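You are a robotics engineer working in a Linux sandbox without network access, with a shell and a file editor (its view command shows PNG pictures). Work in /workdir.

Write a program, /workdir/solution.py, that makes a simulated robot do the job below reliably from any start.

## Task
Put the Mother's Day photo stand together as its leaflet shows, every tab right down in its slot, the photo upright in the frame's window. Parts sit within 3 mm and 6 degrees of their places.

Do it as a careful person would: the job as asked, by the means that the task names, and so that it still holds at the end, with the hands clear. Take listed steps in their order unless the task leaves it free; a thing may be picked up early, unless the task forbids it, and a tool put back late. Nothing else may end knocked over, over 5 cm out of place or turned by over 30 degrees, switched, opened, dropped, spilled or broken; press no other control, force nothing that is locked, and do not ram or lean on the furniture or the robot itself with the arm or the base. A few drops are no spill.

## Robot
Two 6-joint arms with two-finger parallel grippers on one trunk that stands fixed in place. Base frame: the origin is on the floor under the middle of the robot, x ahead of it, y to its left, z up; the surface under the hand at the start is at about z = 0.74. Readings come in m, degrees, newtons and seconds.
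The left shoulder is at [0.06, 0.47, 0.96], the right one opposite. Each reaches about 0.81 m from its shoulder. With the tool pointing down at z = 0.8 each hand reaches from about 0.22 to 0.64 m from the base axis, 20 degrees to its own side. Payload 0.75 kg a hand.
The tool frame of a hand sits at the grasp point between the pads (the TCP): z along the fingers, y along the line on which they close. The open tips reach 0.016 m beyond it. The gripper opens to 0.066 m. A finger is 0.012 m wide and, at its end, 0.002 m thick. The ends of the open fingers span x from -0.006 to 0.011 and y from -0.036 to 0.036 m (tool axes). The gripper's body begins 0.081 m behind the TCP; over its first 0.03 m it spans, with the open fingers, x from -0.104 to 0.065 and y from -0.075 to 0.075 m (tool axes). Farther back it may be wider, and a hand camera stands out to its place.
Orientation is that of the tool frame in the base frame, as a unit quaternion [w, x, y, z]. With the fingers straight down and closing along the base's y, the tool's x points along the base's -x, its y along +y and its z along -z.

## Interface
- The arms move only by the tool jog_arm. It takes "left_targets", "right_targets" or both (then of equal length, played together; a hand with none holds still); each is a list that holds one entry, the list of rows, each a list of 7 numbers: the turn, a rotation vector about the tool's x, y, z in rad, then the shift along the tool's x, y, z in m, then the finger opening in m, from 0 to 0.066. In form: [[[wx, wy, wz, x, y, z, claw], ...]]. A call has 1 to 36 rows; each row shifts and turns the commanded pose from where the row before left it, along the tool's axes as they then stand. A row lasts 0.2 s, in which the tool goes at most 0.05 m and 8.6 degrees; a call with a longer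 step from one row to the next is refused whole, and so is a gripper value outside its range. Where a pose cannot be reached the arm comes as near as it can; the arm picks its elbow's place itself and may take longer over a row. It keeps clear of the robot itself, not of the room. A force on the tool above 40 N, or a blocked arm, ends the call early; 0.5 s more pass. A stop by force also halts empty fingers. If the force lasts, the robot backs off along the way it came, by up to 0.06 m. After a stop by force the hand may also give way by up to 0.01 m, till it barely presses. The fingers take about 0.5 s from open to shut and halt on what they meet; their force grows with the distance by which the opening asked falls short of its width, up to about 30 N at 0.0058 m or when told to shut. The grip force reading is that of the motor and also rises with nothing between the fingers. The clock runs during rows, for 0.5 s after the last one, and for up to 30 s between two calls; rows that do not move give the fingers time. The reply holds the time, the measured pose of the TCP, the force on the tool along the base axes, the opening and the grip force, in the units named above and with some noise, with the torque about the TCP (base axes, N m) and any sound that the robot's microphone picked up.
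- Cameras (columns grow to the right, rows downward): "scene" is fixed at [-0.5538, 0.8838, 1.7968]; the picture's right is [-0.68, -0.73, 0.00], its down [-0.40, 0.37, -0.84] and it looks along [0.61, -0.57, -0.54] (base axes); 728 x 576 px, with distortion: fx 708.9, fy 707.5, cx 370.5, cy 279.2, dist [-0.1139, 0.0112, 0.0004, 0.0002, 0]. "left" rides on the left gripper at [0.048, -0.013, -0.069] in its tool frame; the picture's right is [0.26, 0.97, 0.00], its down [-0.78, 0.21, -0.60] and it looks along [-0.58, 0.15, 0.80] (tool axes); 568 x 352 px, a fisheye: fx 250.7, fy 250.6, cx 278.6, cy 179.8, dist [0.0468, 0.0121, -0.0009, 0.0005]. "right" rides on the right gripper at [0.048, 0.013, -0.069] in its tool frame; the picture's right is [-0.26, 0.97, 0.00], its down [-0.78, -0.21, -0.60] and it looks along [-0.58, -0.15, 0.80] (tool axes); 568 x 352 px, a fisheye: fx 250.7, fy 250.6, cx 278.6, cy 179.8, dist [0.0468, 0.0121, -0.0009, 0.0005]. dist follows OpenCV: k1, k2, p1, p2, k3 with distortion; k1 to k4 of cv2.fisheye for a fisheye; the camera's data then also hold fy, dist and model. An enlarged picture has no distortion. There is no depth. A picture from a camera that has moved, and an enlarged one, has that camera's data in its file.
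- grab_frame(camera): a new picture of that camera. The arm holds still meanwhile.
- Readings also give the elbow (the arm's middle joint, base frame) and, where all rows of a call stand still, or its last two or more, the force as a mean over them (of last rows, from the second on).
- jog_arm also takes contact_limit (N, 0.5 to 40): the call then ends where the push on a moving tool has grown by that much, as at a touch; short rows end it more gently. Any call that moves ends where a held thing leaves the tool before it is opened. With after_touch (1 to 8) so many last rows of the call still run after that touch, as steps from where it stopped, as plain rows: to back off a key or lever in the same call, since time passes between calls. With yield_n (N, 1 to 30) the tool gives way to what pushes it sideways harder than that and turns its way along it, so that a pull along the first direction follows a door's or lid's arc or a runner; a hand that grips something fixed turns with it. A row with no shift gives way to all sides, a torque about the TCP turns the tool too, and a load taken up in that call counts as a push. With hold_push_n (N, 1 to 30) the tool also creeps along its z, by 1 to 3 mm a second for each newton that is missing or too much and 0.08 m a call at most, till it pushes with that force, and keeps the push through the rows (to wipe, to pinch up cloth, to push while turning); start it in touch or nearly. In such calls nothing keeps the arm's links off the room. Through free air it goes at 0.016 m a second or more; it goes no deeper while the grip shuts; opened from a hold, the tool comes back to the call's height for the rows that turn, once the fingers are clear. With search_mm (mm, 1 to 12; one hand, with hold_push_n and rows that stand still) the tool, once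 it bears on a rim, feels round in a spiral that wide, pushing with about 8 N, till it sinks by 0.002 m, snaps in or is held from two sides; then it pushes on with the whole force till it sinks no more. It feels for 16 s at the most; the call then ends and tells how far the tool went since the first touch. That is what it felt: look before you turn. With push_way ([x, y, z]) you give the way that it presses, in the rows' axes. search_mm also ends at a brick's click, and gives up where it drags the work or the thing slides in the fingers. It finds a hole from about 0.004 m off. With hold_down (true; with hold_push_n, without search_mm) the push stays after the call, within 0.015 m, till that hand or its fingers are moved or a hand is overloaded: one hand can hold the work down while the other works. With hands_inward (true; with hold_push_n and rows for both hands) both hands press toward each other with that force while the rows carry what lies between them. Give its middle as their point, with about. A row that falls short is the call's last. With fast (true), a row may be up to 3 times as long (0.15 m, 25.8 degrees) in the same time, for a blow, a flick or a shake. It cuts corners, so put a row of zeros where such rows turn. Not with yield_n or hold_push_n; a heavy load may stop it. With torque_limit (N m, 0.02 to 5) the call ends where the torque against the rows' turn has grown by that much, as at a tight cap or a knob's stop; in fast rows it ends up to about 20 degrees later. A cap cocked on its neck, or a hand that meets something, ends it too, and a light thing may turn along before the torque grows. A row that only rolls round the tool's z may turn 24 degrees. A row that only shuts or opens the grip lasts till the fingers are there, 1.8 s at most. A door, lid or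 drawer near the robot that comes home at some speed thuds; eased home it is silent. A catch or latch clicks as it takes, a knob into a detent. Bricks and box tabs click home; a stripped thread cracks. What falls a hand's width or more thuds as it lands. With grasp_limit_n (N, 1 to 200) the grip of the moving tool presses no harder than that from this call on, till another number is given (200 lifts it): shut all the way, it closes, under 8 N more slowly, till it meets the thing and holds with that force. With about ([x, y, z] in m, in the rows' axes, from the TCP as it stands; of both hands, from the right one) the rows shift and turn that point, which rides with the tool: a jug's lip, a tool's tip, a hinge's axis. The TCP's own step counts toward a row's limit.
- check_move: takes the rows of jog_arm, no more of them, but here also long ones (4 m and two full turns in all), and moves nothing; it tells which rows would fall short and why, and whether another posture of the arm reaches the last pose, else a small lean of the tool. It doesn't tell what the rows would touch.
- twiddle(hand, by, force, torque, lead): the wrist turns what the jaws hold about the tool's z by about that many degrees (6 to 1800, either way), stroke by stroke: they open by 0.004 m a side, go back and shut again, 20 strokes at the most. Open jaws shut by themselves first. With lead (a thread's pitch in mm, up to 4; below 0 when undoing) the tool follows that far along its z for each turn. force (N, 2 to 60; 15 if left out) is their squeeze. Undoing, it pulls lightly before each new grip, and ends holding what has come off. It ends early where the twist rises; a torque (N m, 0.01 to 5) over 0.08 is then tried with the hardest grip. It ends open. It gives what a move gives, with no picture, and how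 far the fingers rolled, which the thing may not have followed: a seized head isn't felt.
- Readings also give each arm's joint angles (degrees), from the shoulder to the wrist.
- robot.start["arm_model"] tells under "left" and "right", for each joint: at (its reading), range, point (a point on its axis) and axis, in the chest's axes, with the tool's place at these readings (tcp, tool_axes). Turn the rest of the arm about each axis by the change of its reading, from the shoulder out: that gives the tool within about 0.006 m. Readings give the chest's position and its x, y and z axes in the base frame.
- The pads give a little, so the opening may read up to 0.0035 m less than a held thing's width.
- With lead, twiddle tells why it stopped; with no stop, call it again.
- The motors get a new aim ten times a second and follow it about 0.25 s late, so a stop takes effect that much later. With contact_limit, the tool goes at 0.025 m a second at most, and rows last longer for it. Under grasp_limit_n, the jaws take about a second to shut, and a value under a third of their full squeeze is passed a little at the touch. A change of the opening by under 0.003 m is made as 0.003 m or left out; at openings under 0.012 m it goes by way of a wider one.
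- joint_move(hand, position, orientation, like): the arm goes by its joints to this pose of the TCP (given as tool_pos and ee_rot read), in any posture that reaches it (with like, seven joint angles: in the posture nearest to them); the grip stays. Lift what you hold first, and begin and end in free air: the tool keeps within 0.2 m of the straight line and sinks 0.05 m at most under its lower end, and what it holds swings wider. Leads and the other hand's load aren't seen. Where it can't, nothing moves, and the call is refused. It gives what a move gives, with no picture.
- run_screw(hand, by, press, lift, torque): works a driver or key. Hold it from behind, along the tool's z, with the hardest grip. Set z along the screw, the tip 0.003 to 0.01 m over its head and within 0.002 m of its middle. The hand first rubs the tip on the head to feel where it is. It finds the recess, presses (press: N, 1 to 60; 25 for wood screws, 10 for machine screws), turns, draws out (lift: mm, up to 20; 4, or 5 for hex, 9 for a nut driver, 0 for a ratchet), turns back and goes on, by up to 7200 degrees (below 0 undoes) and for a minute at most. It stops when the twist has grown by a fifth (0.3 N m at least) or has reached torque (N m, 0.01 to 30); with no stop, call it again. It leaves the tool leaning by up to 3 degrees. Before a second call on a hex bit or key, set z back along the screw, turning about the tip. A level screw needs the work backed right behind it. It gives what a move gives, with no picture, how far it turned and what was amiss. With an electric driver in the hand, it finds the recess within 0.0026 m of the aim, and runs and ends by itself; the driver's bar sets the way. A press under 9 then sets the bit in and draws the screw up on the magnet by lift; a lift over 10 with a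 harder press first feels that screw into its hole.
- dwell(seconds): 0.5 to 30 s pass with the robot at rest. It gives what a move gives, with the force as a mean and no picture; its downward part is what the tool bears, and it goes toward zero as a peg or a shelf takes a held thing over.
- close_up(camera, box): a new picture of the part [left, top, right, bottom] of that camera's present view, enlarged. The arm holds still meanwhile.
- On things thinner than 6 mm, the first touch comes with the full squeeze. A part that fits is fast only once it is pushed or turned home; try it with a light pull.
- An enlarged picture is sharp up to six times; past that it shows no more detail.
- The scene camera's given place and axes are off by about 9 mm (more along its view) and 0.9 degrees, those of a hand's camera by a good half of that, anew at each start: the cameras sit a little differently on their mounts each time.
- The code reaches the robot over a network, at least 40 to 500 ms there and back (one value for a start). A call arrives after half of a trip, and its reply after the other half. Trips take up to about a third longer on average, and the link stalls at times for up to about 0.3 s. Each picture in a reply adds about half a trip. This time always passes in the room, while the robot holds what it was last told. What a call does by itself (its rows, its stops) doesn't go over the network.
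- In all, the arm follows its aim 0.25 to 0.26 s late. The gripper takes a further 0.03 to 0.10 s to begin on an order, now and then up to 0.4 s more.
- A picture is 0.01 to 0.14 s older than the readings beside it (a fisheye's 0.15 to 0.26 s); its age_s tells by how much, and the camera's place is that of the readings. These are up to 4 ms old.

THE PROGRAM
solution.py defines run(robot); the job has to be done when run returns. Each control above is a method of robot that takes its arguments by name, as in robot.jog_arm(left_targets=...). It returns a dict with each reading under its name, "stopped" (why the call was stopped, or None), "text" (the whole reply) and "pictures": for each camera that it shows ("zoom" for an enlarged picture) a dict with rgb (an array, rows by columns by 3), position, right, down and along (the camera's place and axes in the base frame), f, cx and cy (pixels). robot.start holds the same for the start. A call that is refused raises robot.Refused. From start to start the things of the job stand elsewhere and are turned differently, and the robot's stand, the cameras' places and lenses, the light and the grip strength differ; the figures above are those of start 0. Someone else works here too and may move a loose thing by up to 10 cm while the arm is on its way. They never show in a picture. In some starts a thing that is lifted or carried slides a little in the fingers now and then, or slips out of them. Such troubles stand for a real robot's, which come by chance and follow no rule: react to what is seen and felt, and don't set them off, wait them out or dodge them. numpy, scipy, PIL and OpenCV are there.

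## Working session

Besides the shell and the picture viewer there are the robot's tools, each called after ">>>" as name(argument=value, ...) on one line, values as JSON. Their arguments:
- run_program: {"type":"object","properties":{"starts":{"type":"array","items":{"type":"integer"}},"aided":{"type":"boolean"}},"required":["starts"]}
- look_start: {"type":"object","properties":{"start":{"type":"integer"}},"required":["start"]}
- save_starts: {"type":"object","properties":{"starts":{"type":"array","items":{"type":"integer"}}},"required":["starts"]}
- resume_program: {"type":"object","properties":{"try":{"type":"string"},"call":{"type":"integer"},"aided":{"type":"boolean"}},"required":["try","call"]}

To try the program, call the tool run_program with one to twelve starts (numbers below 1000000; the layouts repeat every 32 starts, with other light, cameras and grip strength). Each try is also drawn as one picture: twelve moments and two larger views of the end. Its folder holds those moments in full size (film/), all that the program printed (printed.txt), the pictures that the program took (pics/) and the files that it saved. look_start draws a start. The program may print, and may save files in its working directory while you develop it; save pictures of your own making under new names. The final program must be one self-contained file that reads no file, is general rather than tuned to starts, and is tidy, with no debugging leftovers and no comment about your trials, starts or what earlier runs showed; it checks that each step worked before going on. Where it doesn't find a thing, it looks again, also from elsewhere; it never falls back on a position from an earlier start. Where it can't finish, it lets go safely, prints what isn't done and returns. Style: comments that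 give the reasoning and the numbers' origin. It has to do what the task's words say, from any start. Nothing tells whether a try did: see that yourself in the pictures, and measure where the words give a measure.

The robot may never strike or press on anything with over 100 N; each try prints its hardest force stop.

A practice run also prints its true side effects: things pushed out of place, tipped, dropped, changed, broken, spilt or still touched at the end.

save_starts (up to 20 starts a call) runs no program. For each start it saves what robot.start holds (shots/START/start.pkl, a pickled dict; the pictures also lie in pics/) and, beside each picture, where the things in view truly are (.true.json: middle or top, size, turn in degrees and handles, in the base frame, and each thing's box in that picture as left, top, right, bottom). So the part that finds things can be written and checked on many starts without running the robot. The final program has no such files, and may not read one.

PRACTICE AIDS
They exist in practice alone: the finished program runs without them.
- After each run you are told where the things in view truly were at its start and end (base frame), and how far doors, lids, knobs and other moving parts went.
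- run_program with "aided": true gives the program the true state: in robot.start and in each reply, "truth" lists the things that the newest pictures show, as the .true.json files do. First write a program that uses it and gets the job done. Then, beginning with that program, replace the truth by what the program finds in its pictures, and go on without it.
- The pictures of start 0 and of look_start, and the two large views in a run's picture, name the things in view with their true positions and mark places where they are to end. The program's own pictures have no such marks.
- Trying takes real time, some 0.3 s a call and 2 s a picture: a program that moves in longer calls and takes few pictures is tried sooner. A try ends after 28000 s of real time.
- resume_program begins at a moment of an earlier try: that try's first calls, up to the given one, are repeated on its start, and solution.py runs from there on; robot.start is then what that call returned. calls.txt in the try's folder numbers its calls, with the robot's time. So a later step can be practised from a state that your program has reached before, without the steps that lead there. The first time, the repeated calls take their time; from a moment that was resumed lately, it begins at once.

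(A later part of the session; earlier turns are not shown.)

```bash
cd /workdir && cat src/p3_vision.py
```

```text
# ---------------------------------------------------------------- vision

def tone(rgb):
    """Brightness and two hue ratios as logarithms, so that exposure and colour cast only add to them."""
    red, green, blue = np.moveaxis(np.log(np.asarray(rgb, np.float32) + 10), -1, 0)
    return np.stack([(red + green + blue) / 3, red - green, blue - green], -1)


TONES = tone(list(COLOURS.values()))


def mismatch(tones, paint):
    """How unlike the paint the tones are, as a sum of squared deviations. Shade changes brightness much
    and hue little."""
    slack = 0.045 + 0.13 * np.abs(TONES[paint]) + 0.04 * (TONES[paint][..., :1] < 4.3)
    slack[..., 0] = 0.6
    return (((tones - TONES[paint]) / slack) ** 2).sum(-1)


class Picture:
    """An image with its lens."""

    def __init__(self, data):
        self.rgb = np.asarray(data['rgb'], np.float32)
        self.focal = np.array([data['f'], data.get('fy', data['f'])])
        self.centre = np.array([data['cx'], data['cy']])
        self.size = np.array(self.rgb.shape[1::-1])
        self.model = data.get('model')
        self.tint = np.zeros(3, np.float32)
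        # The lens as a table from the angle off the axis to the radius in the image.
        self.angles = np.linspace(0, 1.5 if self.model != 'radial' else 0.9, 3000)
        self.radii = self.angles if self.model == 'fisheye' else np.tan(self.angles)
        if self.model:
            terms = data['dist'][:4 if self.model == 'fisheye' else 2]
            self.radii = self.radii * np.polyval([*terms[::-1], 1], self.radii ** 2)

    def project(self, points):
        off = norm(points[..., :2]) + 1e-12
        radius = np.interp(np.arctan2(off, points[..., 2]), self.angles, self.radii, right=50)
        return points[..., :2] * (radius / off)[..., None] * self.focal + self.centre

    def rays(self, pixels):
        flat = (pixels - self.centre) / self.focal
        angle = np.interp(norm(flat), self.radii, self.angles)[..., None]
        return np.concatenate([unit(flat) * np.sin(angle), np.cos(angle)], -1)

    def shows(self, pixels, border=3):
        inside = ((pixels > border) & (pixels < self.size - 1 - border)).all(-1)
        if self.model == 'fisheye':  # black outside a circle of about 280 px
            inside &= norm(pixels - self.centre) < 278 - border
        return inside

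    def box_round(self, points):
        """The square for a close-up of the points, or None if they don't show. A sixth of the width is the
        smallest that still adds detail."""
        pixels = self.project(points)
        pixels = pixels[self.shows(pixels)]
        if not len(pixels):
            return None
        half = np.clip(np.ptp(pixels, axis=0).max() / 2 + 8, self.size[0] / 12, 110)
        middle = ((pixels.min(0) + pixels.max(0)) / 2).clip(half, self.size - half)
        return [int(value) for value in (*(middle - half), *(middle + half))]

    def sample(self, pixels):
        return cv2.remap(self.rgb, pixels.astype(np.float32), None, cv2.INTER_CUBIC,
                         borderMode=cv2.BORDER_REPLICATE).clip(0, 255)

    def grid(self, step):
        return np.stack(np.meshgrid(*[np.arange(step // 2, n, step) for n in self.size]), -1).astype(float)


class View:
    """Pictures from one camera pose, and the robot's own parts as they stood then."""

    def __init__(self, pictures, at, robot_parts=()):
        self.pictures, self.pose, self.robot_parts = pictures, at, list(robot_parts)

    def moved(self, by):
        return View(self.pictures, by @ self.pose,
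                    [Body(body.name, body.shape, by @ body.pose) for body in self.robot_parts])

    def cast(self, picture, pixels, bodies):
        return cast(list(bodies) + self.robot_parts, self.pose[:3, 3],
                    picture.rays(pixels.reshape(-1, 2)) @ self.pose[:3, :3].T)

    def balance(self, bodies):
        """Takes each picture's exposure and colour cast from the large, known surfaces."""
        for picture in self.pictures:
            pixels = picture.grid(16)
            paint = self.cast(picture, pixels, bodies)[1]
            known = np.isin(paint, [PAINT['mat'], PAINT['table']]) & picture.shows(pixels).ravel()
            if known.sum() > 30:
                picture.tint = np.median((tone(picture.sample(pixels)).reshape(-1, 3) - TONES[paint])[known], 0)
            else:
                picture.tint = self.pictures[0].tint


class Edges:
    """The edge points of some bodies that a picture should show, and how well the picture matches each of
    them at every offset across its edge."""

    def __init__(self, view, picture, targets, others, reach, spacing):
        self.view, self.picture, self.reach = view, picture, reach
        self.points, self.along, self.owner = self.outline(targets)
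        self.keep(picture.shows(self.pixels()), 'points', 'along', 'owner')
        self.start = self.pixels()
        ahead = picture.project(apply(inv(view.pose), self.points + self.along * 1e-4))
        self.across = unit(ahead - self.start)[:, ::-1] * (1, -1)
        self.paints = np.zeros((len(self.points), 2), int)
        self.score = np.zeros((len(self.points), 2 * reach + 1))
        self.offset = self.score.copy()
        if len(self.points):
            self.thin_out(spacing)
            self.keep_visible(list(targets) + [body for body in others if body not in targets])
        if len(self.points):
            self.match()

    def keep(self, which, *names):
        for name in names or ('points', 'along', 'owner', 'start', 'across', 'paints', 'score', 'offset'):
            setattr(self, name, getattr(self, name)[which])

    def pixels(self, moved=np.eye(4)):
        return self.picture.project(apply(inv(self.view.pose) @ moved, self.points))

    def outline(self, targets):
        """Silhouette edges, and creases that face the camera."""
        points, along, owner = [], [], []
        for index, body in enumerate(targets):
            at, way, one, two = body.shape.marks.transpose(1, 0, 2)
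            sight = apply(inv(body.pose), self.view.pose[:3, 3]) - at
            front = (one * sight).sum(1) > 0, (two * sight).sum(1) > 0
            shown = (front[0] != front[1]) | (front[0] & ((one * two).sum(1) < 0.6))
            points.append(apply(body.pose, at[shown]))
            along.append(way[shown] @ body.pose[:3, :3].T)
            owner += [index] * shown.sum()
        return np.vstack(points), np.vstack(along), np.array(owner, int)

    def thin_out(self, spacing):
        """One point for each stretch of an edge; edges that coincide in the picture count once."""
        steep = np.abs(self.across[:, 0]) > 0.707
        far = norm(self.points - self.view.pose[:3, 3])
        line = (np.cross(self.points, self.along) * np.sign(self.along @ (3.1, 1.7, 1))[:, None] / (0.5 * MM))
        cells = np.c_[np.where(steep, self.start[:, 1], self.start[:, 0]) // spacing, line.round(), steep]
        order = np.argsort(far)
        self.keep(order[np.unique(cells[order], axis=0, return_index=True)[1]])

    def keep_visible(self, bodies):
        """Looks just past each point on both sides: an edge shows where the two sides differ, nothing hides
        the point, and no other edge runs so close that the two blur into one."""
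        steps = np.array([-2.5, -0.6, 0.6, 2.5])[:, None, None]
        depth, paint, normal, _ = (found.reshape(4, len(self.points), *found.shape[1:]) for found in
                                   self.view.cast(self.picture, self.start + steps * self.across, bodies))
        far = norm(self.points - self.view.pose[:3, 3])
        slack = 0.7 * MM + 3 * far / self.picture.focal[0]
        bent = (normal[:-1] * normal[1:]).sum(-1) < 0.6
        differ = (paint[1] != paint[2]) | bent[1]
        exposed = (depth[1:3].min(0) > far - 3 * slack) & (np.abs(depth[1:3] - far).min(0) < slack)
        alone = (paint[0] == paint[1]) & (paint[2] == paint[3])
        self.paints = paint[1:3].T
        self.keep(differ & exposed & alone)

    def profiles(self):
        """The colours along a line across each edge, averaged over a few pixels along the edge."""
        offsets = np.arange(-self.reach - 3, self.reach + 4)
        line = self.start[:, None] + offsets[:, None] * self.across[:, None]
        ahead = self.across[:, None, ::-1] * (1, -1)
        rgb = np.mean([self.picture.sample(line + step * ahead) for step in (-2, -1, 0, 1, 2)], 0)
        return rgb, self.picture.shows(line[:, 3:-3], 2)

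    def match(self):
        rgb, shown = self.profiles()
        slope = norm(rgb[:, 3:-1] - rgb[:, 1:-3])
        contrast = norm(rgb[:, 4:-2] - rgb[:, 2:-4]) / (norm(rgb[:, 3:-3]) + 60)
        tones = tone((rgb[:, 1:] + rgb[:, :-1]) / 2) - self.picture.tint
        score = shown * contrast ** 2 / (contrast ** 2 + 0.05 ** 2)
        for side, paint in zip((tones[:, :-5], tones[:, 5:]), self.paints.T[..., None]):
            score *= np.where(paint > 0, 1 / (1 + (mismatch(side, paint) / 10) ** 2), 0.8)
        self.take_peaks(slope, score)

    def take_peaks(self, response, score):
        """Keeps the score only at the response's peaks, which a parabola places between the pixels."""
        before, here, after = response[:, :-2], response[:, 1:-1], response[:, 2:]
        self.score = score * ((here > before) & (here >= after))
        between = (after - before) / (2 * np.maximum(2 * here - before - after, 1e-9))
        self.offset = np.arange(-self.reach, self.reach + 1) + between.clip(-0.5, 0.5)

    def shifts(self, moved):
        return ((self.pixels(moved) - self.start) * self.across).sum(1)

    def slopes(self, frame, step):
        """How far each point has gone across its edge after a step in the frame, and the derivative of that."""
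        moves = [frame @ motion(step + nudge) @ inv(frame) for nudge in np.r_[np.zeros((1, 6)), np.eye(6) * 1e-5]]
        shifts = np.array([self.shifts(moved) for moved in moves])
        return shifts[0], (shifts[1:] - shifts[0]).T / 1e-5


class Rules(Edges):
    """The same for the thin white lines printed on the mat."""

    def outline(self, targets):
        return *RULES, np.zeros(len(RULES[0]), int) - 1

    def keep_visible(self, bodies):
        paint = self.view.cast(self.picture, self.start + np.array([-5, 5])[:, None, None] * self.across, bodies)[1]
        self.keep((paint.reshape(2, -1) == PAINT['mat']).all(0)
                  & (norm(self.points - self.view.pose[:3, 3]) < self.picture.focal[0] * 1.4 * MM))

    def match(self):
        rgb, shown = self.profiles()
        tones = tone(rgb) - self.picture.tint
        bright = tones[..., 0]
        ridge = (bright[:, 3:-3] - np.maximum(bright[:, :-6], bright[:, 6:])).clip(0)
        plain = 1 / (1 + (mismatch(tones[:, 3:-3], PAINT['mat']) / 6) ** 2)
        self.take_peaks(2 * bright[:, 2:-2] - bright[:, :-4] - bright[:, 4:],
                        0.7 * shown * plain * ridge ** 3 / (ridge ** 3 + 0.03 ** 3))


class Fit:
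    """Finds the rigid motion of some bodies that lays their edges on those in the views.

    The motion is sought as a step in `frame` with the covariance `prior`. Afterwards `moved` is that motion
    in the board's frame, `info` the inverse covariance that the pictures alone give the step, and `share`
    the part of the expected edge points that was found."""

    def __init__(self, views, targets, others, frame, prior, rules=False, spacing=7):
        self.views, self.targets, self.others, self.frame = views, targets, others, frame
        self.kinds = [Edges, Rules] if rules else [Edges]
        self.spacing, self.prior = spacing, prior
        self.step, self.info = np.zeros(6), np.zeros((6, 6))
        self.share, self.count, self.found = 0.0, 0, 0.0
        for doubt, widths in ((1, (3, 2, 1.2)), (0, (1.5, 1, 0.7, 0.7))):
            self.gather(doubt)
            if self.count < 8:
                break
            if doubt:
                self.search()
            for width in widths:
                self.refine(width)

    @property
    def moved(self):
        return self.frame @ motion(self.step) @ inv(self.frame)

    def gather(self, doubt):
        """Collects the edges at the present step, looking as far to their sides as the prior asks."""
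        self.origin = self.step.copy()
        targets = [Body(body.name, body.shape, self.moved @ body.pose) for body in self.targets]
        others = [body for body in self.others if body not in self.targets]
        sigma = np.sqrt(np.diag(self.prior))
        self.edges = []
        for view in self.views:
            nearest = min(self.targets, key=lambda body: norm(body.pose[:3, 3] - view.pose[:3, 3]))
            far = max(norm(nearest.pose[:3, 3] - view.pose[:3, 3]), 0.08)
            lever = min(norm(apply(nearest.pose, nearest.shape.corners) - self.frame[:3, 3]).max() / far, 1)
            angle = 2.5 * np.hypot(sigma[:3].max() * lever, sigma[3:].max() / min(far, 0.2))
            for picture, kind in itertools.product(view.pictures, self.kinds):
                reach = int(min(4 + doubt * angle * picture.focal[0], 70))
                self.edges.append(kind(view, picture, targets, others, reach, self.spacing))
        self.edges = [edges for edges in self.edges if len(edges.points)]
        self.count = sum(len(edges.points) for edges in self.edges)

    def slopes(self, edges):
        """The edges were gathered at the step `origin`; this is how they lie at the present one."""
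        return edges.slopes(self.frame @ motion(self.origin), step_of(inv(motion(self.origin)) @ motion(self.step)))

    def search(self):
        """Draws steps from the prior, keeps those that match best and draws again round them, ever closer.
        This gets past neighbouring edges, at which a mere descent would stop."""
        random = np.random.default_rng(0)
        stride = self.count // 350 + 1
        slopes = [self.slopes(edges)[1][::stride] for edges in self.edges]
        root = np.linalg.cholesky(self.prior)
        sway = np.vstack(slopes) @ root
        strength, axes = np.linalg.eigh(sway.T @ sway / len(sway))
        draws = random.normal(size=(2500, 6))
        draws[0] = 0
        for width in np.geomspace(max(np.sqrt(strength.sum()) / 3.5, 1.5), 1.2, 7):
            total = 0
            for edges, slope in zip(self.edges, slopes):
                gaps = np.subtract.outer(*[np.arange(edges.score.shape[1])] * 2)
                near = np.exp(-gaps ** 2 * 2 / width ** 2)
                table = np.pad((edges.score[::stride] ** 4 @ near) ** 0.25, ((0, 0), (1, 1)))
                index = (draws @ (slope @ root).T + edges.reach + 1.5).clip(0, table.shape[1] - 1).astype(int)
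                total = total + table[np.arange(len(slope)), index].sum(1)
            best = draws[np.argsort((draws ** 2).sum(1) * 0.004 - total / len(sway))[:30]]
            scatter = np.minimum(0.5 * width / np.sqrt(strength + 1e-9), 0.5)
            draws = np.r_[best, best.repeat(25, 0) + random.normal(size=(750, 6)) * scatter @ axes.T]
        self.step = root @ best[0]

    def refine(self, width):
        """One Gauss-Newton step toward the nearest good edge of each point."""
        info, pull, self.found = np.zeros((6, 6)), np.zeros(6), 0.0
        for edges in self.edges:
            shifts, slope = self.slopes(edges)
            misses = edges.offset - shifts[:, None]
            scale = max(edges.picture.focal[0] / 500, 1)  # the shapes are no finer in a close-up
            weights = edges.score / (1 + (misses / (width * scale)) ** 2) ** 2
            pick = np.arange(len(shifts)), weights.argmax(1)
            edges.miss, edges.weight = misses[pick], weights[pick]
            edges.hit = (np.abs(edges.miss) < 1.2 * scale) & (edges.score[pick] > 0.15)
            # Neighbouring points err alike, so each counts as good to a pixel only.
            info += slope.T * edges.weight @ slope / scale ** 2
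            pull += slope.T @ (edges.weight * edges.miss) / scale ** 2
            self.found += edges.hit.sum()
        stiffness = np.linalg.inv(self.prior)
        self.step = self.step + np.linalg.solve(info + stiffness, pull - stiffness @ self.step)
        self.info, self.share = info, self.found / self.count


class Evidence:
    """For each pixel of a picture, how much better each paint explains it than the known bodies do."""

    def __init__(self, view, picture, bodies):
        self.view, self.picture, self.maps = view, picture, {}
        pixels = picture.grid(4)
        depth, paint = (found.reshape(pixels.shape[:2]) for found in view.cast(picture, pixels, bodies)[:2])
        self.depth = np.where(picture.shows(pixels), depth, 0)
        self.tones = tone(cv2.GaussianBlur(picture.rgb, None, 0.6)) - picture.tint
        self.known = np.full(self.tones.shape[:2], 99, np.float32)
        for index in np.unique(paint):  # near a border, the paint of either side will do
            near = cv2.resize(cv2.dilate(np.uint8(paint == index), np.ones((3, 3))), tuple(picture.size)) > 0
            self.known[near] = np.minimum(self.known[near], mismatch(self.tones[near], index) if index else -1)

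    def odds(self, paint):
        """Logarithmic, and bounded both ways, so that no few pixels decide."""
        if paint not in self.maps:
            likely = np.exp(-mismatch(self.tones, paint) / 2) + 0.02
            self.maps[paint] = np.log(likely / (np.exp(-self.known / 2) + 0.02)) * (self.known >= 0) * bool(paint)
        return self.maps[paint]

    def score(self, shape, poses):
        """The mean odds over the shape's skin, for each of its poses."""
        points, normals, paints = (column[::len(column) // 130 + 1] for column in shape.skin)
        seen = inv(self.view.pose) @ poses
        turns = seen[:, :3, :3].transpose(0, 2, 1)
        points = points @ turns + seen[:, None, :3, 3]
        far = norm(points)
        column, row = (self.picture.project(points) + 0.5).clip(0, self.picture.size - 4).astype(int).transpose(2, 0, 1)
        weight = -((normals @ turns * points).sum(-1) / far).clip(None, 0)
        weight *= far < self.depth[row // 4, column // 4] * 1.03
        return sum((self.odds(paint)[row[:, paints == paint], column[:, paints == paint]]
                    * weight[:, paints == paint]).sum(1) for paint in set(paints)) * 4 / len(paints)


def lattice(xs, ys, z, yaws):
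    """Level poses at all pairings of these places (mm) and turns (degrees)."""
    turns = np.array([pose(rot(Z * yaw * DEG)) for yaw in yaws])
    return (np.array([spot(x, y, z) for x in xs for y in ys])[:, None] @ turns).reshape(-1, 4, 4)


def level_spread(degrees, mm):
    """The covariance of a step for something that stays flat on the table."""
    return spread(np.array([0.01, 0.01, degrees]), np.array([mm, mm, 0.01]))


def find_board(view, parts):
    """The scene camera's view as it stands in the board's frame, or None. The board is found by its colours
    first, and then by its edges."""
    bodies = BOARD + [part for part in parts if part.known]
    poses = lattice(range(320, 650, 15), range(-255, 260, 15), 0, range(-24, 25, 6))
    for _ in range(3):  # each round knows the colour cast better
        evidence = Evidence(view, view.pictures[0], [Body('table', ROOM[0].shape, shift(X * 0.5))])
        guess = poses[sum(evidence.score(body.shape, poses @ body.pose) for body in bodies
                          if body.name in ('base', 'mat', 'frame')).argmax()]
        seen = view.moved(inv(guess))
        seen.balance(bodies + ROOM)
        fit = Fit([seen], bodies, ROOM, spot(0, 0, MAT_TOP), spread(np.array([1, 1, 3]), 12), spacing=4)
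        if fit.share > 0.6:
            return seen.moved(inv(fit.moved))
    return None


def find_leaflet(views, bodies):
    """The leaflet as an obstacle. It is sought all along the strip behind the mat; if its edges aren't found,
    it is taken to fill all of that."""
    fits = [Fit(views, [Body('leaflet', LEAFLET, at)], bodies, at, level_spread(5, 18), spacing=5)
            for at in lattice([185], range(-125, 126, 50), TABLE_TOP, (-6, 6))]
    fit = max(fits, key=lambda fit: fit.share)
    places = [fit.moved @ fit.frame] if fit.share > 0.6 else [spot(135, y, TABLE_TOP) for y in (-120, 120)]
    return [Body('leaflet', LEAFLET, at) for at in places]
```

```bash
cd /workdir && cat src/p4_arm.py src/p5_plan.py
```

```text
# ---------------------------------------------------------------- arms
# Link lengths in m, fitted to the joint and tool readings. All joints at zero stretch the arm upward.

UPPER_ARM, FOREARM, WRIST = np.array([0.05955, 0, 0.3]), 0.3, 0.19974
JOINT_AXES = np.array([Z, Y, Y, Z, Y, Z])
JOINT_PLACES = np.array([0 * Z, 0 * Z, UPPER_ARM, FOREARM * Z, 0 * Z, 0 * Z])
# Some degrees inside the joints' ranges, and off the straight elbow and wrist, where the posture could flip.
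LOWEST, HIGHEST = np.array([[-110, -70, 28, -170, 10, -171], [110, 68, 165, 170, 121, 171]]) * DEG


def rings(*sections):
    return Solid([(x, y, z) for z, xs, ys in sections for x in xs for y in ys], 'unknown')


# The robot's own parts in mm, from the task's figures and from each hand's pictures of the other.
FINGER_END = Shape(rings((16, (-2.5, 7.5), (0, 2)), (-29, (-15.5, 20.5), (2.5, 20))), pitch=1.5, margin=0.5)
FINGER_ROOT = Shape(rings((-29, (-15.5, 20.5), (2.5, 20)), (-44, (-27, 32), (3, 26)), (-81, (-27, 32), (0, 26))),
                    pitch=4, margin=3)
PALM = Shape(block((-33, 38), (-75, 75), (-115, -81), 'unknown'), block((-40, 40), (-48, 48), (-215, -115), 'unknown'),
             rings((-135, (-104, -30), (-23, 23)), (-81, (-104, -30), (-23, 23)), (-165, (-50, -30), (-23, 23))),
             block((35, 65), (-30, 30), (-108, -79), 'unknown'), pitch=6, margin=5)
FORE_LINK = Shape(lathe([(38, -20), (42, 320)], 'unknown', 6), pitch=14, margin=8)
UPPER_LINK = Shape(rings((0, (-35, 35), (-40, 40)), (320, (-25, 80), (-40, 40))), pitch=20, margin=8)
DECK = Shape(block((-250, 177), (-610, 610), (700, 835), 'unknown'), pitch=500, margin=15)


def joint_frames(joints):
    links = [pose(rot(axis * angle), place) for axis, place, angle in zip(JOINT_AXES, JOINT_PLACES, joints)]
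    return list(itertools.accumulate(links, np.matmul))


def forward(joints):
    """The tool's pose as seen from the shoulder."""
    return joint_frames(joints)[-1] @ shift(Z * WRIST)


def jacobian(joints, frame):
    """The step, in the frame, that a turn of each joint makes."""
    return np.array([adjoint(inv(frame) @ link)[:, :3] @ axis
                     for link, axis in zip(joint_frames(joints), JOINT_AXES)]).T


def inverse(tools):
    """The joints for any number of tool poses; not a number where the wrist is out of reach."""
    wrist = tools[..., :3, 3] - tools[..., :3, 2] * WRIST
    upper, bend, far = norm(UPPER_ARM), np.arctan2(UPPER_ARM[0], UPPER_ARM[2]), norm(wrist)
    far = np.where((far < upper + FOREARM) & (far > 0.1), far, np.nan)
    waist = np.arctan2(wrist[..., 1], wrist[..., 0])
    shoulder = (np.arctan2(norm(wrist[..., :2]), wrist[..., 2]) - bend
                - np.arccos((upper ** 2 + far ** 2 - FOREARM ** 2) / (2 * upper * far)))
    elbow = np.arccos((far ** 2 - upper ** 2 - FOREARM ** 2) / (2 * upper * FOREARM)) + bend
    outward, pitch = unit(wrist * (1, 1, 0)), (shoulder + elbow)[..., None]
    forearm = np.stack([outward * np.cos(pitch) - Z * np.sin(pitch), np.cross(Z, outward),
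                        outward * np.sin(pitch) + Z * np.cos(pitch)], -2)
    rest = forearm @ tools[..., :3, :3]
    return np.stack([waist, shoulder, elbow, np.arctan2(rest[..., 1, 2], rest[..., 0, 2]),
                     np.arccos(rest[..., 2, 2].clip(-1, 1)), np.arctan2(rest[..., 2, 1], -rest[..., 2, 0])], -1)


def leeway(joints):
    """How far the joints are from their nearest limit; below zero where they can't be taken."""
    return np.nan_to_num(np.minimum(joints - LOWEST, HIGHEST - joints).min(-1), nan=-1)


def camera_pose(picture):
    axes = np.c_[picture['right'], picture['down'], picture['along']]
    return pose(Rotation.from_matrix(axes).as_matrix(), picture['position'])


class Calibration:
    """Where an arm truly is, given its joint readings.

    Each joint reads some degrees off, and the shoulder and the camera sit some mm from their places. These 18
    errors are fitted to all the poses in which the hand's camera has found itself over the board."""

    DOUBT = np.r_[np.array([2, 1.5, 1.5, 3, 3, 3]) * DEG, [0.5 * DEG] * 3, [5 * MM] * 3,
                  [0.4 * DEG] * 3, np.array([25, 25, 4]) * MM]
    SCATTER = spread(0.08, 0.4)  # what the 18 errors leave unexplained

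    def __init__(self, shoulder, lens):
        self.given = shoulder, lens
        self.sights = []
        self.cover = np.diag(self.DOUBT ** 2)
        self.take(np.zeros(18))

    def take(self, errors):
        self.errors, self.offsets = errors, errors[:6]
        self.lens, self.shoulder = self.given[1] @ motion(errors[6:12]), self.given[0] @ motion(errors[12:])

    def tool(self, joints):
        return self.shoulder @ forward(joints + self.offsets)

    def camera(self, joints):
        return self.tool(joints) @ self.lens

    def joints(self, tools):
        return inverse(inv(self.shoulder) @ tools) - self.offsets

    def slopes(self, joints):
        camera = forward(joints + self.offsets) @ self.lens
        return np.c_[jacobian(joints + self.offsets, camera), np.eye(6), adjoint(inv(camera))]

    def doubt(self, joints):
        """The covariance of the camera's pose."""
        slopes = self.slopes(joints)
        return slopes @ self.cover @ slopes.T + self.SCATTER

    def learn(self, joints, camera, info):
        self.sights.append((joints, camera, np.linalg.solve(np.eye(6) + info @ self.SCATTER, info)))
        for wary in (False, True, True):
            stiffness, pull = np.diag(self.DOUBT ** -2), -self.errors / self.DOUBT ** 2
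            for joints, camera, weight in self.sights:
                miss, slopes = step_of(inv(self.camera(joints)) @ camera), self.slopes(joints)
                weighted = slopes.T @ weight / (1 + wary * miss @ weight @ miss / 15)
                stiffness, pull = stiffness + weighted @ slopes, pull + weighted @ miss
            self.cover = np.linalg.inv(stiffness)
            self.take(self.errors + self.cover @ pull)


class Drive:
    """Leads an arm's joints to wanted readings.

    Friction leaves each joint short of its command, the shoulder by some 3 degrees when it lifts. So each
    command is set ahead by the lag expected for the way the joint is going. A Kalman filter learns these lags
    from every slow, free move, along with the commanded pose itself, which the robot doesn't tell."""

    def __init__(self, robot, side):
        self.robot, self.side = robot, side
        self.place = np.array([0.06, 0.47 if side == 'left' else -0.47, 0.96])
        self.read(robot.start)
        self.command, self.opening, self.ways = forward(self.joints), 0.066, np.zeros(6)
        # Each joint's friction, the sag of shoulder and elbow, and what the present posture adds to both.
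        self.lags = np.r_[0.28, 1.35, 0.55, 0.15, 0.22, 0.2, 1.7, 0.45, np.zeros(12)] * DEG
        self.cover = np.diag(np.r_[[0.6 * DEG] * 3, [5 * MM] * 3, self.lags / 5 + 0.03 * DEG] ** 2)
        self.forget_posture()

    def forget_posture(self):
        self.lags[8:] = self.cover[14:] = self.cover[:, 14:] = 0
        self.cover[14:, 14:] = np.diag(np.tile([0.08, 0.2, 0.2, 0.1, 0.1, 0.15], 2) * DEG) ** 2

    def read(self, reply):
        """The joints read to 0.1 degree only, a mm at the tool; the tool's own reading makes them finer."""
        self.reply, self.width = reply, reply[self.side + '_width']
        self.force = np.array(reply[self.side + '_ft_force'])
        signs = (-1, 1, 1, -1, 1, -1) if self.side == 'left' else 1
        joints = np.delete(reply[self.side + '_joint angles'], 2) * signs * DEG
        tool = forward(joints)[:3, 3]
        miss = reply[self.side + '_tool_pos'] - self.place - tool
        self.joints = joints + np.linalg.pinv(jacobian(joints, shift(tool))[3:]) @ miss

    @staticmethod
    def lag_terms(joints, ways):
        """How much of each of the lags shows in each joint. Those of shoulder and elbow grow with their load."""
        elbow = np.sin(joints[1] + joints[2])
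        shoulder = max(0.6 * np.sin(joints[1] + 0.2) + 0.45 * elbow, 0.1)
        loads = np.diag([1, shoulder, elbow, 1, 1, 1])
        return np.c_[-loads * ways, loads[:, 1:3], -np.diag(ways), np.eye(6)]

    def follow(self, path, learn=True):
        """Takes the joints through these readings, a row for each."""
        aims, last = [], self.joints
        for joints in path:
            self.ways = (self.ways + (joints - last) / (0.04 * DEG)).clip(-1, 1)  # a hair's breadth turns nothing
            aims.append(joints - self.lag_terms(joints, self.ways) @ self.lags)
            last = joints
        self.send([forward(aim) for aim in aims + aims[-1:]])
        if learn:
            self.learn(aims[-1])

    def send(self, commands, **options):
        rows, last = [], self.command
        for command in commands:
            step = step_of(inv(last) @ command)
            count = int(max(norm(step[:3]) / (8 * DEG), norm(step[3:]) / 0.047)) + 1  # a row's limits
            stages = [motion(step * i / count) for i in range(count + 1)]
            rows += [[*step_of(inv(one) @ two).round(9).tolist(), self.opening] for one, two in zip(stages, stages[1:])]
            last = command
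        for first in range(0, len(rows), 36):
            self.read(self.robot.jog_arm(**{self.side + '_targets': [rows[first:first + 36]]}, **options))
            if self.reply['stopped']:
                self.command = forward(self.joints)
                self.cover[:6, :6] += spread(0.3, 3)
                raise Trouble(f"the {self.side} arm stopped: {self.reply['stopped']}")
        self.command = last

    def learn(self, aim):
        to_joints = np.linalg.inv(jacobian(aim, np.eye(4)))
        terms = self.lag_terms(self.joints, self.ways)
        slopes = np.c_[to_joints, terms]
        noise = to_joints @ spread(0, 0.7) @ to_joints.T + np.eye(6) * (0.1 * DEG) ** 2  # it never lands twice alike
        self.cover[:6, :6] += spread(0.01, 0.15)
        gain = self.cover @ slopes.T @ np.linalg.inv(slopes @ self.cover @ slopes.T + noise)
        change = gain @ (self.joints - aim - terms @ self.lags).clip(-2 * DEG, 2 * DEG)
        self.cover -= gain @ slopes @ self.cover
        self.command, self.lags = motion(change[:6]) @ self.command, self.lags + change[6:]

    def set_fingers(self, opening, squeeze=200):
        self.opening = float(min(opening, 0.066))
        self.send([self.command] * 4, grasp_limit_n=squeeze)


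class Arm:
    """One arm: its drive, its calibration, its shape, and the part that it holds."""

    def __init__(self, robot, side, board):
        self.robot, self.side, self.drive = robot, side, Drive(robot, side)
        tool = shift(self.drive.place) @ forward(self.drive.joints)
        self.true = Calibration(inv(board) @ shift(self.drive.place),
                                inv(tool) @ camera_pose(robot.start['pictures'][side]))
        self.held, self.hold = None, None  # the part, and its pose in the tool's frame

    @property
    def joints(self):
        return self.drive.joints

    @property
    def tool(self):
        return self.true.tool(self.joints)

    def bodies(self, joints=None, opening=None):
        joints = self.joints if joints is None else joints
        frames = [self.true.shoulder @ frame for frame in joint_frames(joints + self.true.offsets)]
        return hand_bodies(frames[5] @ shift(Z * WRIST), self.drive.width if opening is None else opening) + [
            Body('forearm', FORE_LINK, frames[2]), Body('upper arm', UPPER_LINK, frames[1])]

    def loaded(self, joints):
        """The same with the part in the fingers."""
        load = [Body('load', self.held.shape, self.true.tool(joints) @ self.hold)] if self.held else []
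        return self.bodies(joints) + load

    def reach(self, tools):
        joints = self.true.joints(tools)
        if np.any(leeway(joints) < -4 * DEG):
            raise Trouble(f'the {self.side} arm does not reach there')
        return joints

    def line(self, *tools, step=0.006):
        """The joints, row by row, along straight lines through these poses of the tool."""
        stages, last = [], self.tool
        for tool in tools:
            move = step_of(inv(last) @ tool)
            count = int(max(norm(move[3:]), norm(move[:3]) * 0.15) / step) + 1
            stages += [last @ motion(move * (i + 1) / count) for i in range(count)]
            stages += stages[-1:] * 2 * (tool is not tools[-1])  # the arm is late; don't cut the corner
            last = tool
        return self.reach(np.array(stages))

    def glide(self, *tools, step=0.006, **options):
        self.drive.follow(self.line(*tools, step=step), **options)

    def caution(self, joints):
        """How far to keep off things: the arm trails its path, and its calibration may be off."""
        return 0.012 + 2 * np.sqrt(np.trace(self.true.doubt(joints)[3:, 3:]))

    def travel(self, stops):
        """Runs the joints from each of these postures to the next, easing off and in."""
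        path = []
        for start, end in zip(stops, stops[1:]):
            count = int(sweep(start, end) / 0.03) + 3
            path += [start + (end - start) * (1 - np.cos(np.pi * (i + 1) / count)) / 2 for i in range(count)]
        self.drive.forget_posture()
        self.drive.follow(path, learn=False)


def hand_bodies(tool, opening):
    fingers = [tool @ pose(np.diag([side, side, 1]), (FINGERTIP[0] * (1 - side), side * opening / 2, 0))
               for side in (1, -1)]
    return [Body('finger', shape, at) for shape in (FINGER_END, FINGER_ROOT) for at in fingers] + [
        Body('palm', PALM, tool)]


def sweep(start, end):
    """Roughly the longest way that any point of the arm goes between two postures."""
    return norm((end - start) * (0.7, 0.7, 0.5, 0.25, 0.3, 0.2))


def route(arm, goal, obstacles):
    """Postures between which the joints can run straight. If the direct way is blocked, the arm is raised and
    drawn in at either end, by more and more, and at last by steps at random."""
    ends, caution = (arm.joints, goal), arm.caution(goal)
    gaps = [clearance(arm.loaded(end), obstacles, caution) - 2 * MM for end in ends]

    def clear(start, end):
        count = int(sweep(start, end) / 0.012) + 2
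        for joints in np.random.default_rng(0).permutation(np.linspace(start, end, count)):
            # Less room will do close to an end that has less.
            need = min(caution, *[gap + sweep(joints, end) / 8 for gap, end in zip(gaps, ends)])
            if clearance(arm.loaded(joints), obstacles, need) < need:
                return False
        return True

    random = np.random.default_rng(0)
    lifts = [(0, -up, fold, 0, 0, 0) for up, fold in ((8, 0), (12, 12), (18, 0), (25, 20), (35, 5), (45, 45), (60, 35))]
    steps = np.r_[lifts, random.normal((0, -8, 6, 0, 0, 0), (12, 10, 14, 25, 20, 25), (150, 6))
                  * random.uniform(0.2, 1.5, (150, 1))] * DEG
    ways = [[ends[0]]], [[goal]]
    if clear(*ends):
        return list(ends)
    for (index, step), side in itertools.product(enumerate(steps), ways):
        way = side[random.integers(len(side)) if index >= len(lifts) else 0]
        joints = (way[-1] + step).clip(LOWEST, HIGHEST)
        if clear(way[-1], joints):
            side.append(way + [joints])
            if clear(ways[0][-1][-1], ways[1][-1][-1]):
                return ways[0][-1] + ways[1][-1][::-1]
    return None


# ---------------------------------------------------------------- planning

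class Station:
    """One end of a pick and put: the part's turn there, the fingers' opening, and the shift that takes the open
    hand clear of everything."""

    def __init__(self, turn, opening, away):
        self.turn, self.opening, self.away = turn, opening, away


class Leg:
    """One pick and put."""

    def __init__(self, arm, grip, socket, start, end):
        self.arm, self.grip, self.socket, self.start, self.end = arm, grip, socket, start, end


class Plan:
    """The cheapest way to bring a part home: directly, or by way of one or two stops at which it is gripped anew,
    since no one grip or arm serves for every pair of places.

    `costs` holds a cost for each place, turn of the part, grip and arm. At first it tells only of reach. The
    slower check for room is made just for the entries of the cheapest way, till that way holds good."""

    def __init__(self, part, stops, arms, obstacles, obstacles_at_pick=None):
        kind = part.kind
        self.kind, self.arms, self.sockets = kind, arms, [None, part.home, *stops]
        self.obstacles = [obstacles_at_pick or obstacles] + [obstacles] * (len(stops) + 1)
        self.places = np.array([part.pose] + [socket.pose(kind.carry) for socket in self.sockets[1:]])
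        self.tools = (self.places[:, None] @ kind.turns)[:, :, None] @ np.array([grip.tool for grip in kind.grips])
        self.costs = np.stack([self.reach_costs(arm) for arm in arms], -1)
        self.stations = {}
        # A further stop costs about as much as an awkward grip, and one in a slot twice that.
        self.tolls = np.array([0, 0] + [3 if stop.host else 1.5 for stop in stops])
        self.direct = obstacles_at_pick is None
        self.best = self.costs.min(1).reshape(len(self.places), -1)
        self.links = np.array([(self.best + row).min(1) for row in self.best])
        while True:
            self.cost, entries = self.cheapest()
            unchecked = [entry for entry in entries if entry not in self.stations]
            if not unchecked:
                break
            self.check(min(unchecked))
        self.legs = [Leg(arms[put[3]], kind.grips[put[2]], self.sockets[put[0]], self.stations[pick], self.stations[put])
                     for pick, put in zip(entries[::2], entries[1::2])]

    def reach_costs(self, arm):
        joints = arm.true.joints(np.array([self.tools, shift(Z * self.kind.rise) @ self.tools]))
        room = leeway(joints).min(0)
        outline = np.vstack([apply(body.pose, body.shape.corners) for body in hand_bodies(np.eye(4), 0.02)])
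        lowest = (self.tools[..., 2, :3] @ outline.T).min(-1) + self.tools[..., 2, 3]
        cost = (np.exp(-room.clip(0) / (5 * DEG)) + np.exp((30 * DEG - joints[0, ..., 2]) / (18 * DEG))
                + 10 * self.tools[..., 2, 1] ** 2 + np.array([grip.cost for grip in self.kind.grips]) / 2)
        return np.where((room > 0) & (lowest > TABLE_TOP * MM), cost, np.inf)

    def cheapest(self):
        first, last = self.links[0] + self.tolls, self.links[1] + self.tolls
        first[:2] = last[:2] = np.inf
        single, double = first + self.links[1], first[:, None] + self.links + last
        cost, stops = min((self.links[0, 1] if self.direct else np.inf, ()), (single.min(), (single.argmin(),)),
                          (double.min(), divmod(double.argmin(), len(first))))
        entries = []
        for ends in zip((0, *stops), (*stops, 1)) if np.isfinite(cost) else ():
            grip, arm = divmod(self.best[list(ends)].sum(0).argmin(), len(self.arms))
            entries += [(place, self.costs[place, :, grip, arm].argmin(), grip, arm) for place in ends]
        return cost, entries

    def check(self, entry):
        """Adds the cost of scant room, and chooses the opening that leaves the fingers most on both sides."""
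        place, turn, grip, arm = entry
        tool, width, obstacles = self.tools[entry[:3]], self.kind.grips[grip].width, self.obstacles[place]
        part = [Body('part', self.kind.shape, self.places[place] @ self.kind.turns[turn])]
        room, opening = -1, width
        if clearance(hand_bodies(tool, width + 3 * MM), part + obstacles, 0) >= 0:
            room, opening = max((clearance(hand_bodies(tool, opening), obstacles, (opening - width) / 2), opening)
                                for opening in np.minimum(width + np.array([4, 6, 9, 13, 18]) * MM, 0.066))

        def gap(by, most, bodies):
            joints = self.arms[arm].true.joints(shift(by) @ tool)
            return clearance(self.arms[arm].bodies(joints, opening), bodies, most) if leeway(joints) > 0 else -1

        for rise in np.arange(0, self.kind.rise, 0.012):
            room = gap(Z * rise, room, obstacles) if room > 0 else room
        # The open hand leaves half upward and half backward, in the plane between its fingers.
        for away in np.outer(np.arange(0.012, 0.16, 0.012), unit(Z - tool[:3, 1] * tool[2, 1] - tool[:3, 2])):
            free = gap(away, 0.012, part + obstacles) if room > 0 else room
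            room = min(room, free)
            if room <= 0 or (free >= 0.012 and norm(away) > 0.04):
                break
        self.stations[entry] = Station(self.kind.turns[turn], opening, away)
        self.costs[entry] += 2.5 * np.exp(-room / (1.5 * MM)) if room > 0 else np.inf
        self.best[place] = self.costs[place].min(0).ravel()
        self.links[place] = self.links[:, place] = (self.best + self.best[place]).min(1)


def viewpoints(arm, target, distances, heights, random, count=120):
    """Places from which the arm's camera can look at a point, each with the postures that do it. `heights` is
    the range of degrees above the level. The point is kept 24 degrees over the picture's middle, clear of the
    fingers."""
    height, round_about = random.uniform(*heights, count) * DEG, random.uniform(0, 2 * np.pi, count)
    rolls = random.uniform(0, 1, (count, 1)) + np.arange(0, 360, 20) * DEG
    angles = np.stack(np.broadcast_arrays(round_about[:, None], np.pi / 2 + height[:, None], rolls), -1)
    turns = Rotation.from_euler('ZYZ', angles.reshape(-1, 3)).as_matrix().reshape(count, -1, 3, 3)
    places = target - turns[:, 0, :, 2] * random.uniform(*distances, (count, 1))
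    cameras = np.zeros(turns.shape[:2] + (4, 4)) + np.eye(4)
    cameras[..., :3, :3], cameras[..., :3, 3] = turns @ rot(-24 * DEG * X), places[:, None]
    joints = arm.true.joints(cameras @ inv(arm.true.lens))
    usable = leeway(joints) > 4 * DEG
    return [(place, postures[good]) for place, postures, good in zip(places, joints, usable) if good.any()]


def in_sight(place, points, bodies):
    """Which of the points show from a place."""
    return cast(bodies, place, unit(points - place))[0] > norm(points - place) - 2 * MM


def stops_for(part, parts, obstacles):
    """Where a part can be left for a moment: in an empty slot that fits, or in the open on the mat."""
    spare = {STRUT: [('dress', 90), ('dress', -90)], LETTER_O: [('right', 0)], LETTER_M: [('right', 0)]}
    spare = [slot(parts[0], *place) for place in spare.get(part.kind, [])]
    stops = [stop for stop in spare if all(norm(other.pose[:2, 3] - stop.pose()[:2, 3]) > 0.01 for other in parts)]
    standing = [body for body in obstacles if body.high[2] > (MAT_TOP + 1) * MM]
    points = np.array(list(itertools.product(range(-160, -95, 15), range(-300, 301, 15), [MAT_TOP + 5]))) * MM
    room = np.min([body.shape.distance(apply(inv(body.pose), points)) for body in standing], 0)
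    for _ in range(3):
        index = (room.clip(0, 0.065) - np.abs(points[:, 1]) / 10).argmax()
        if room[index] > norm(part.shape.high - part.shape.low) / 2 + 5 * MM:
            for rest, yaw in itertools.product(part.kind.rests, range(0, 360, 360 if part.kind is HAT else 30)):
                lying = pose(rot(Z * yaw * DEG)) @ rest
                middle = apply(lying, part.kind.middle)
                stops.append(Socket(None, shift([*(points[index] - middle)[:2], MAT_TOP * MM]) @ lying))
        room[norm(points - points[index]) < 0.07] = -1
    return stops
```

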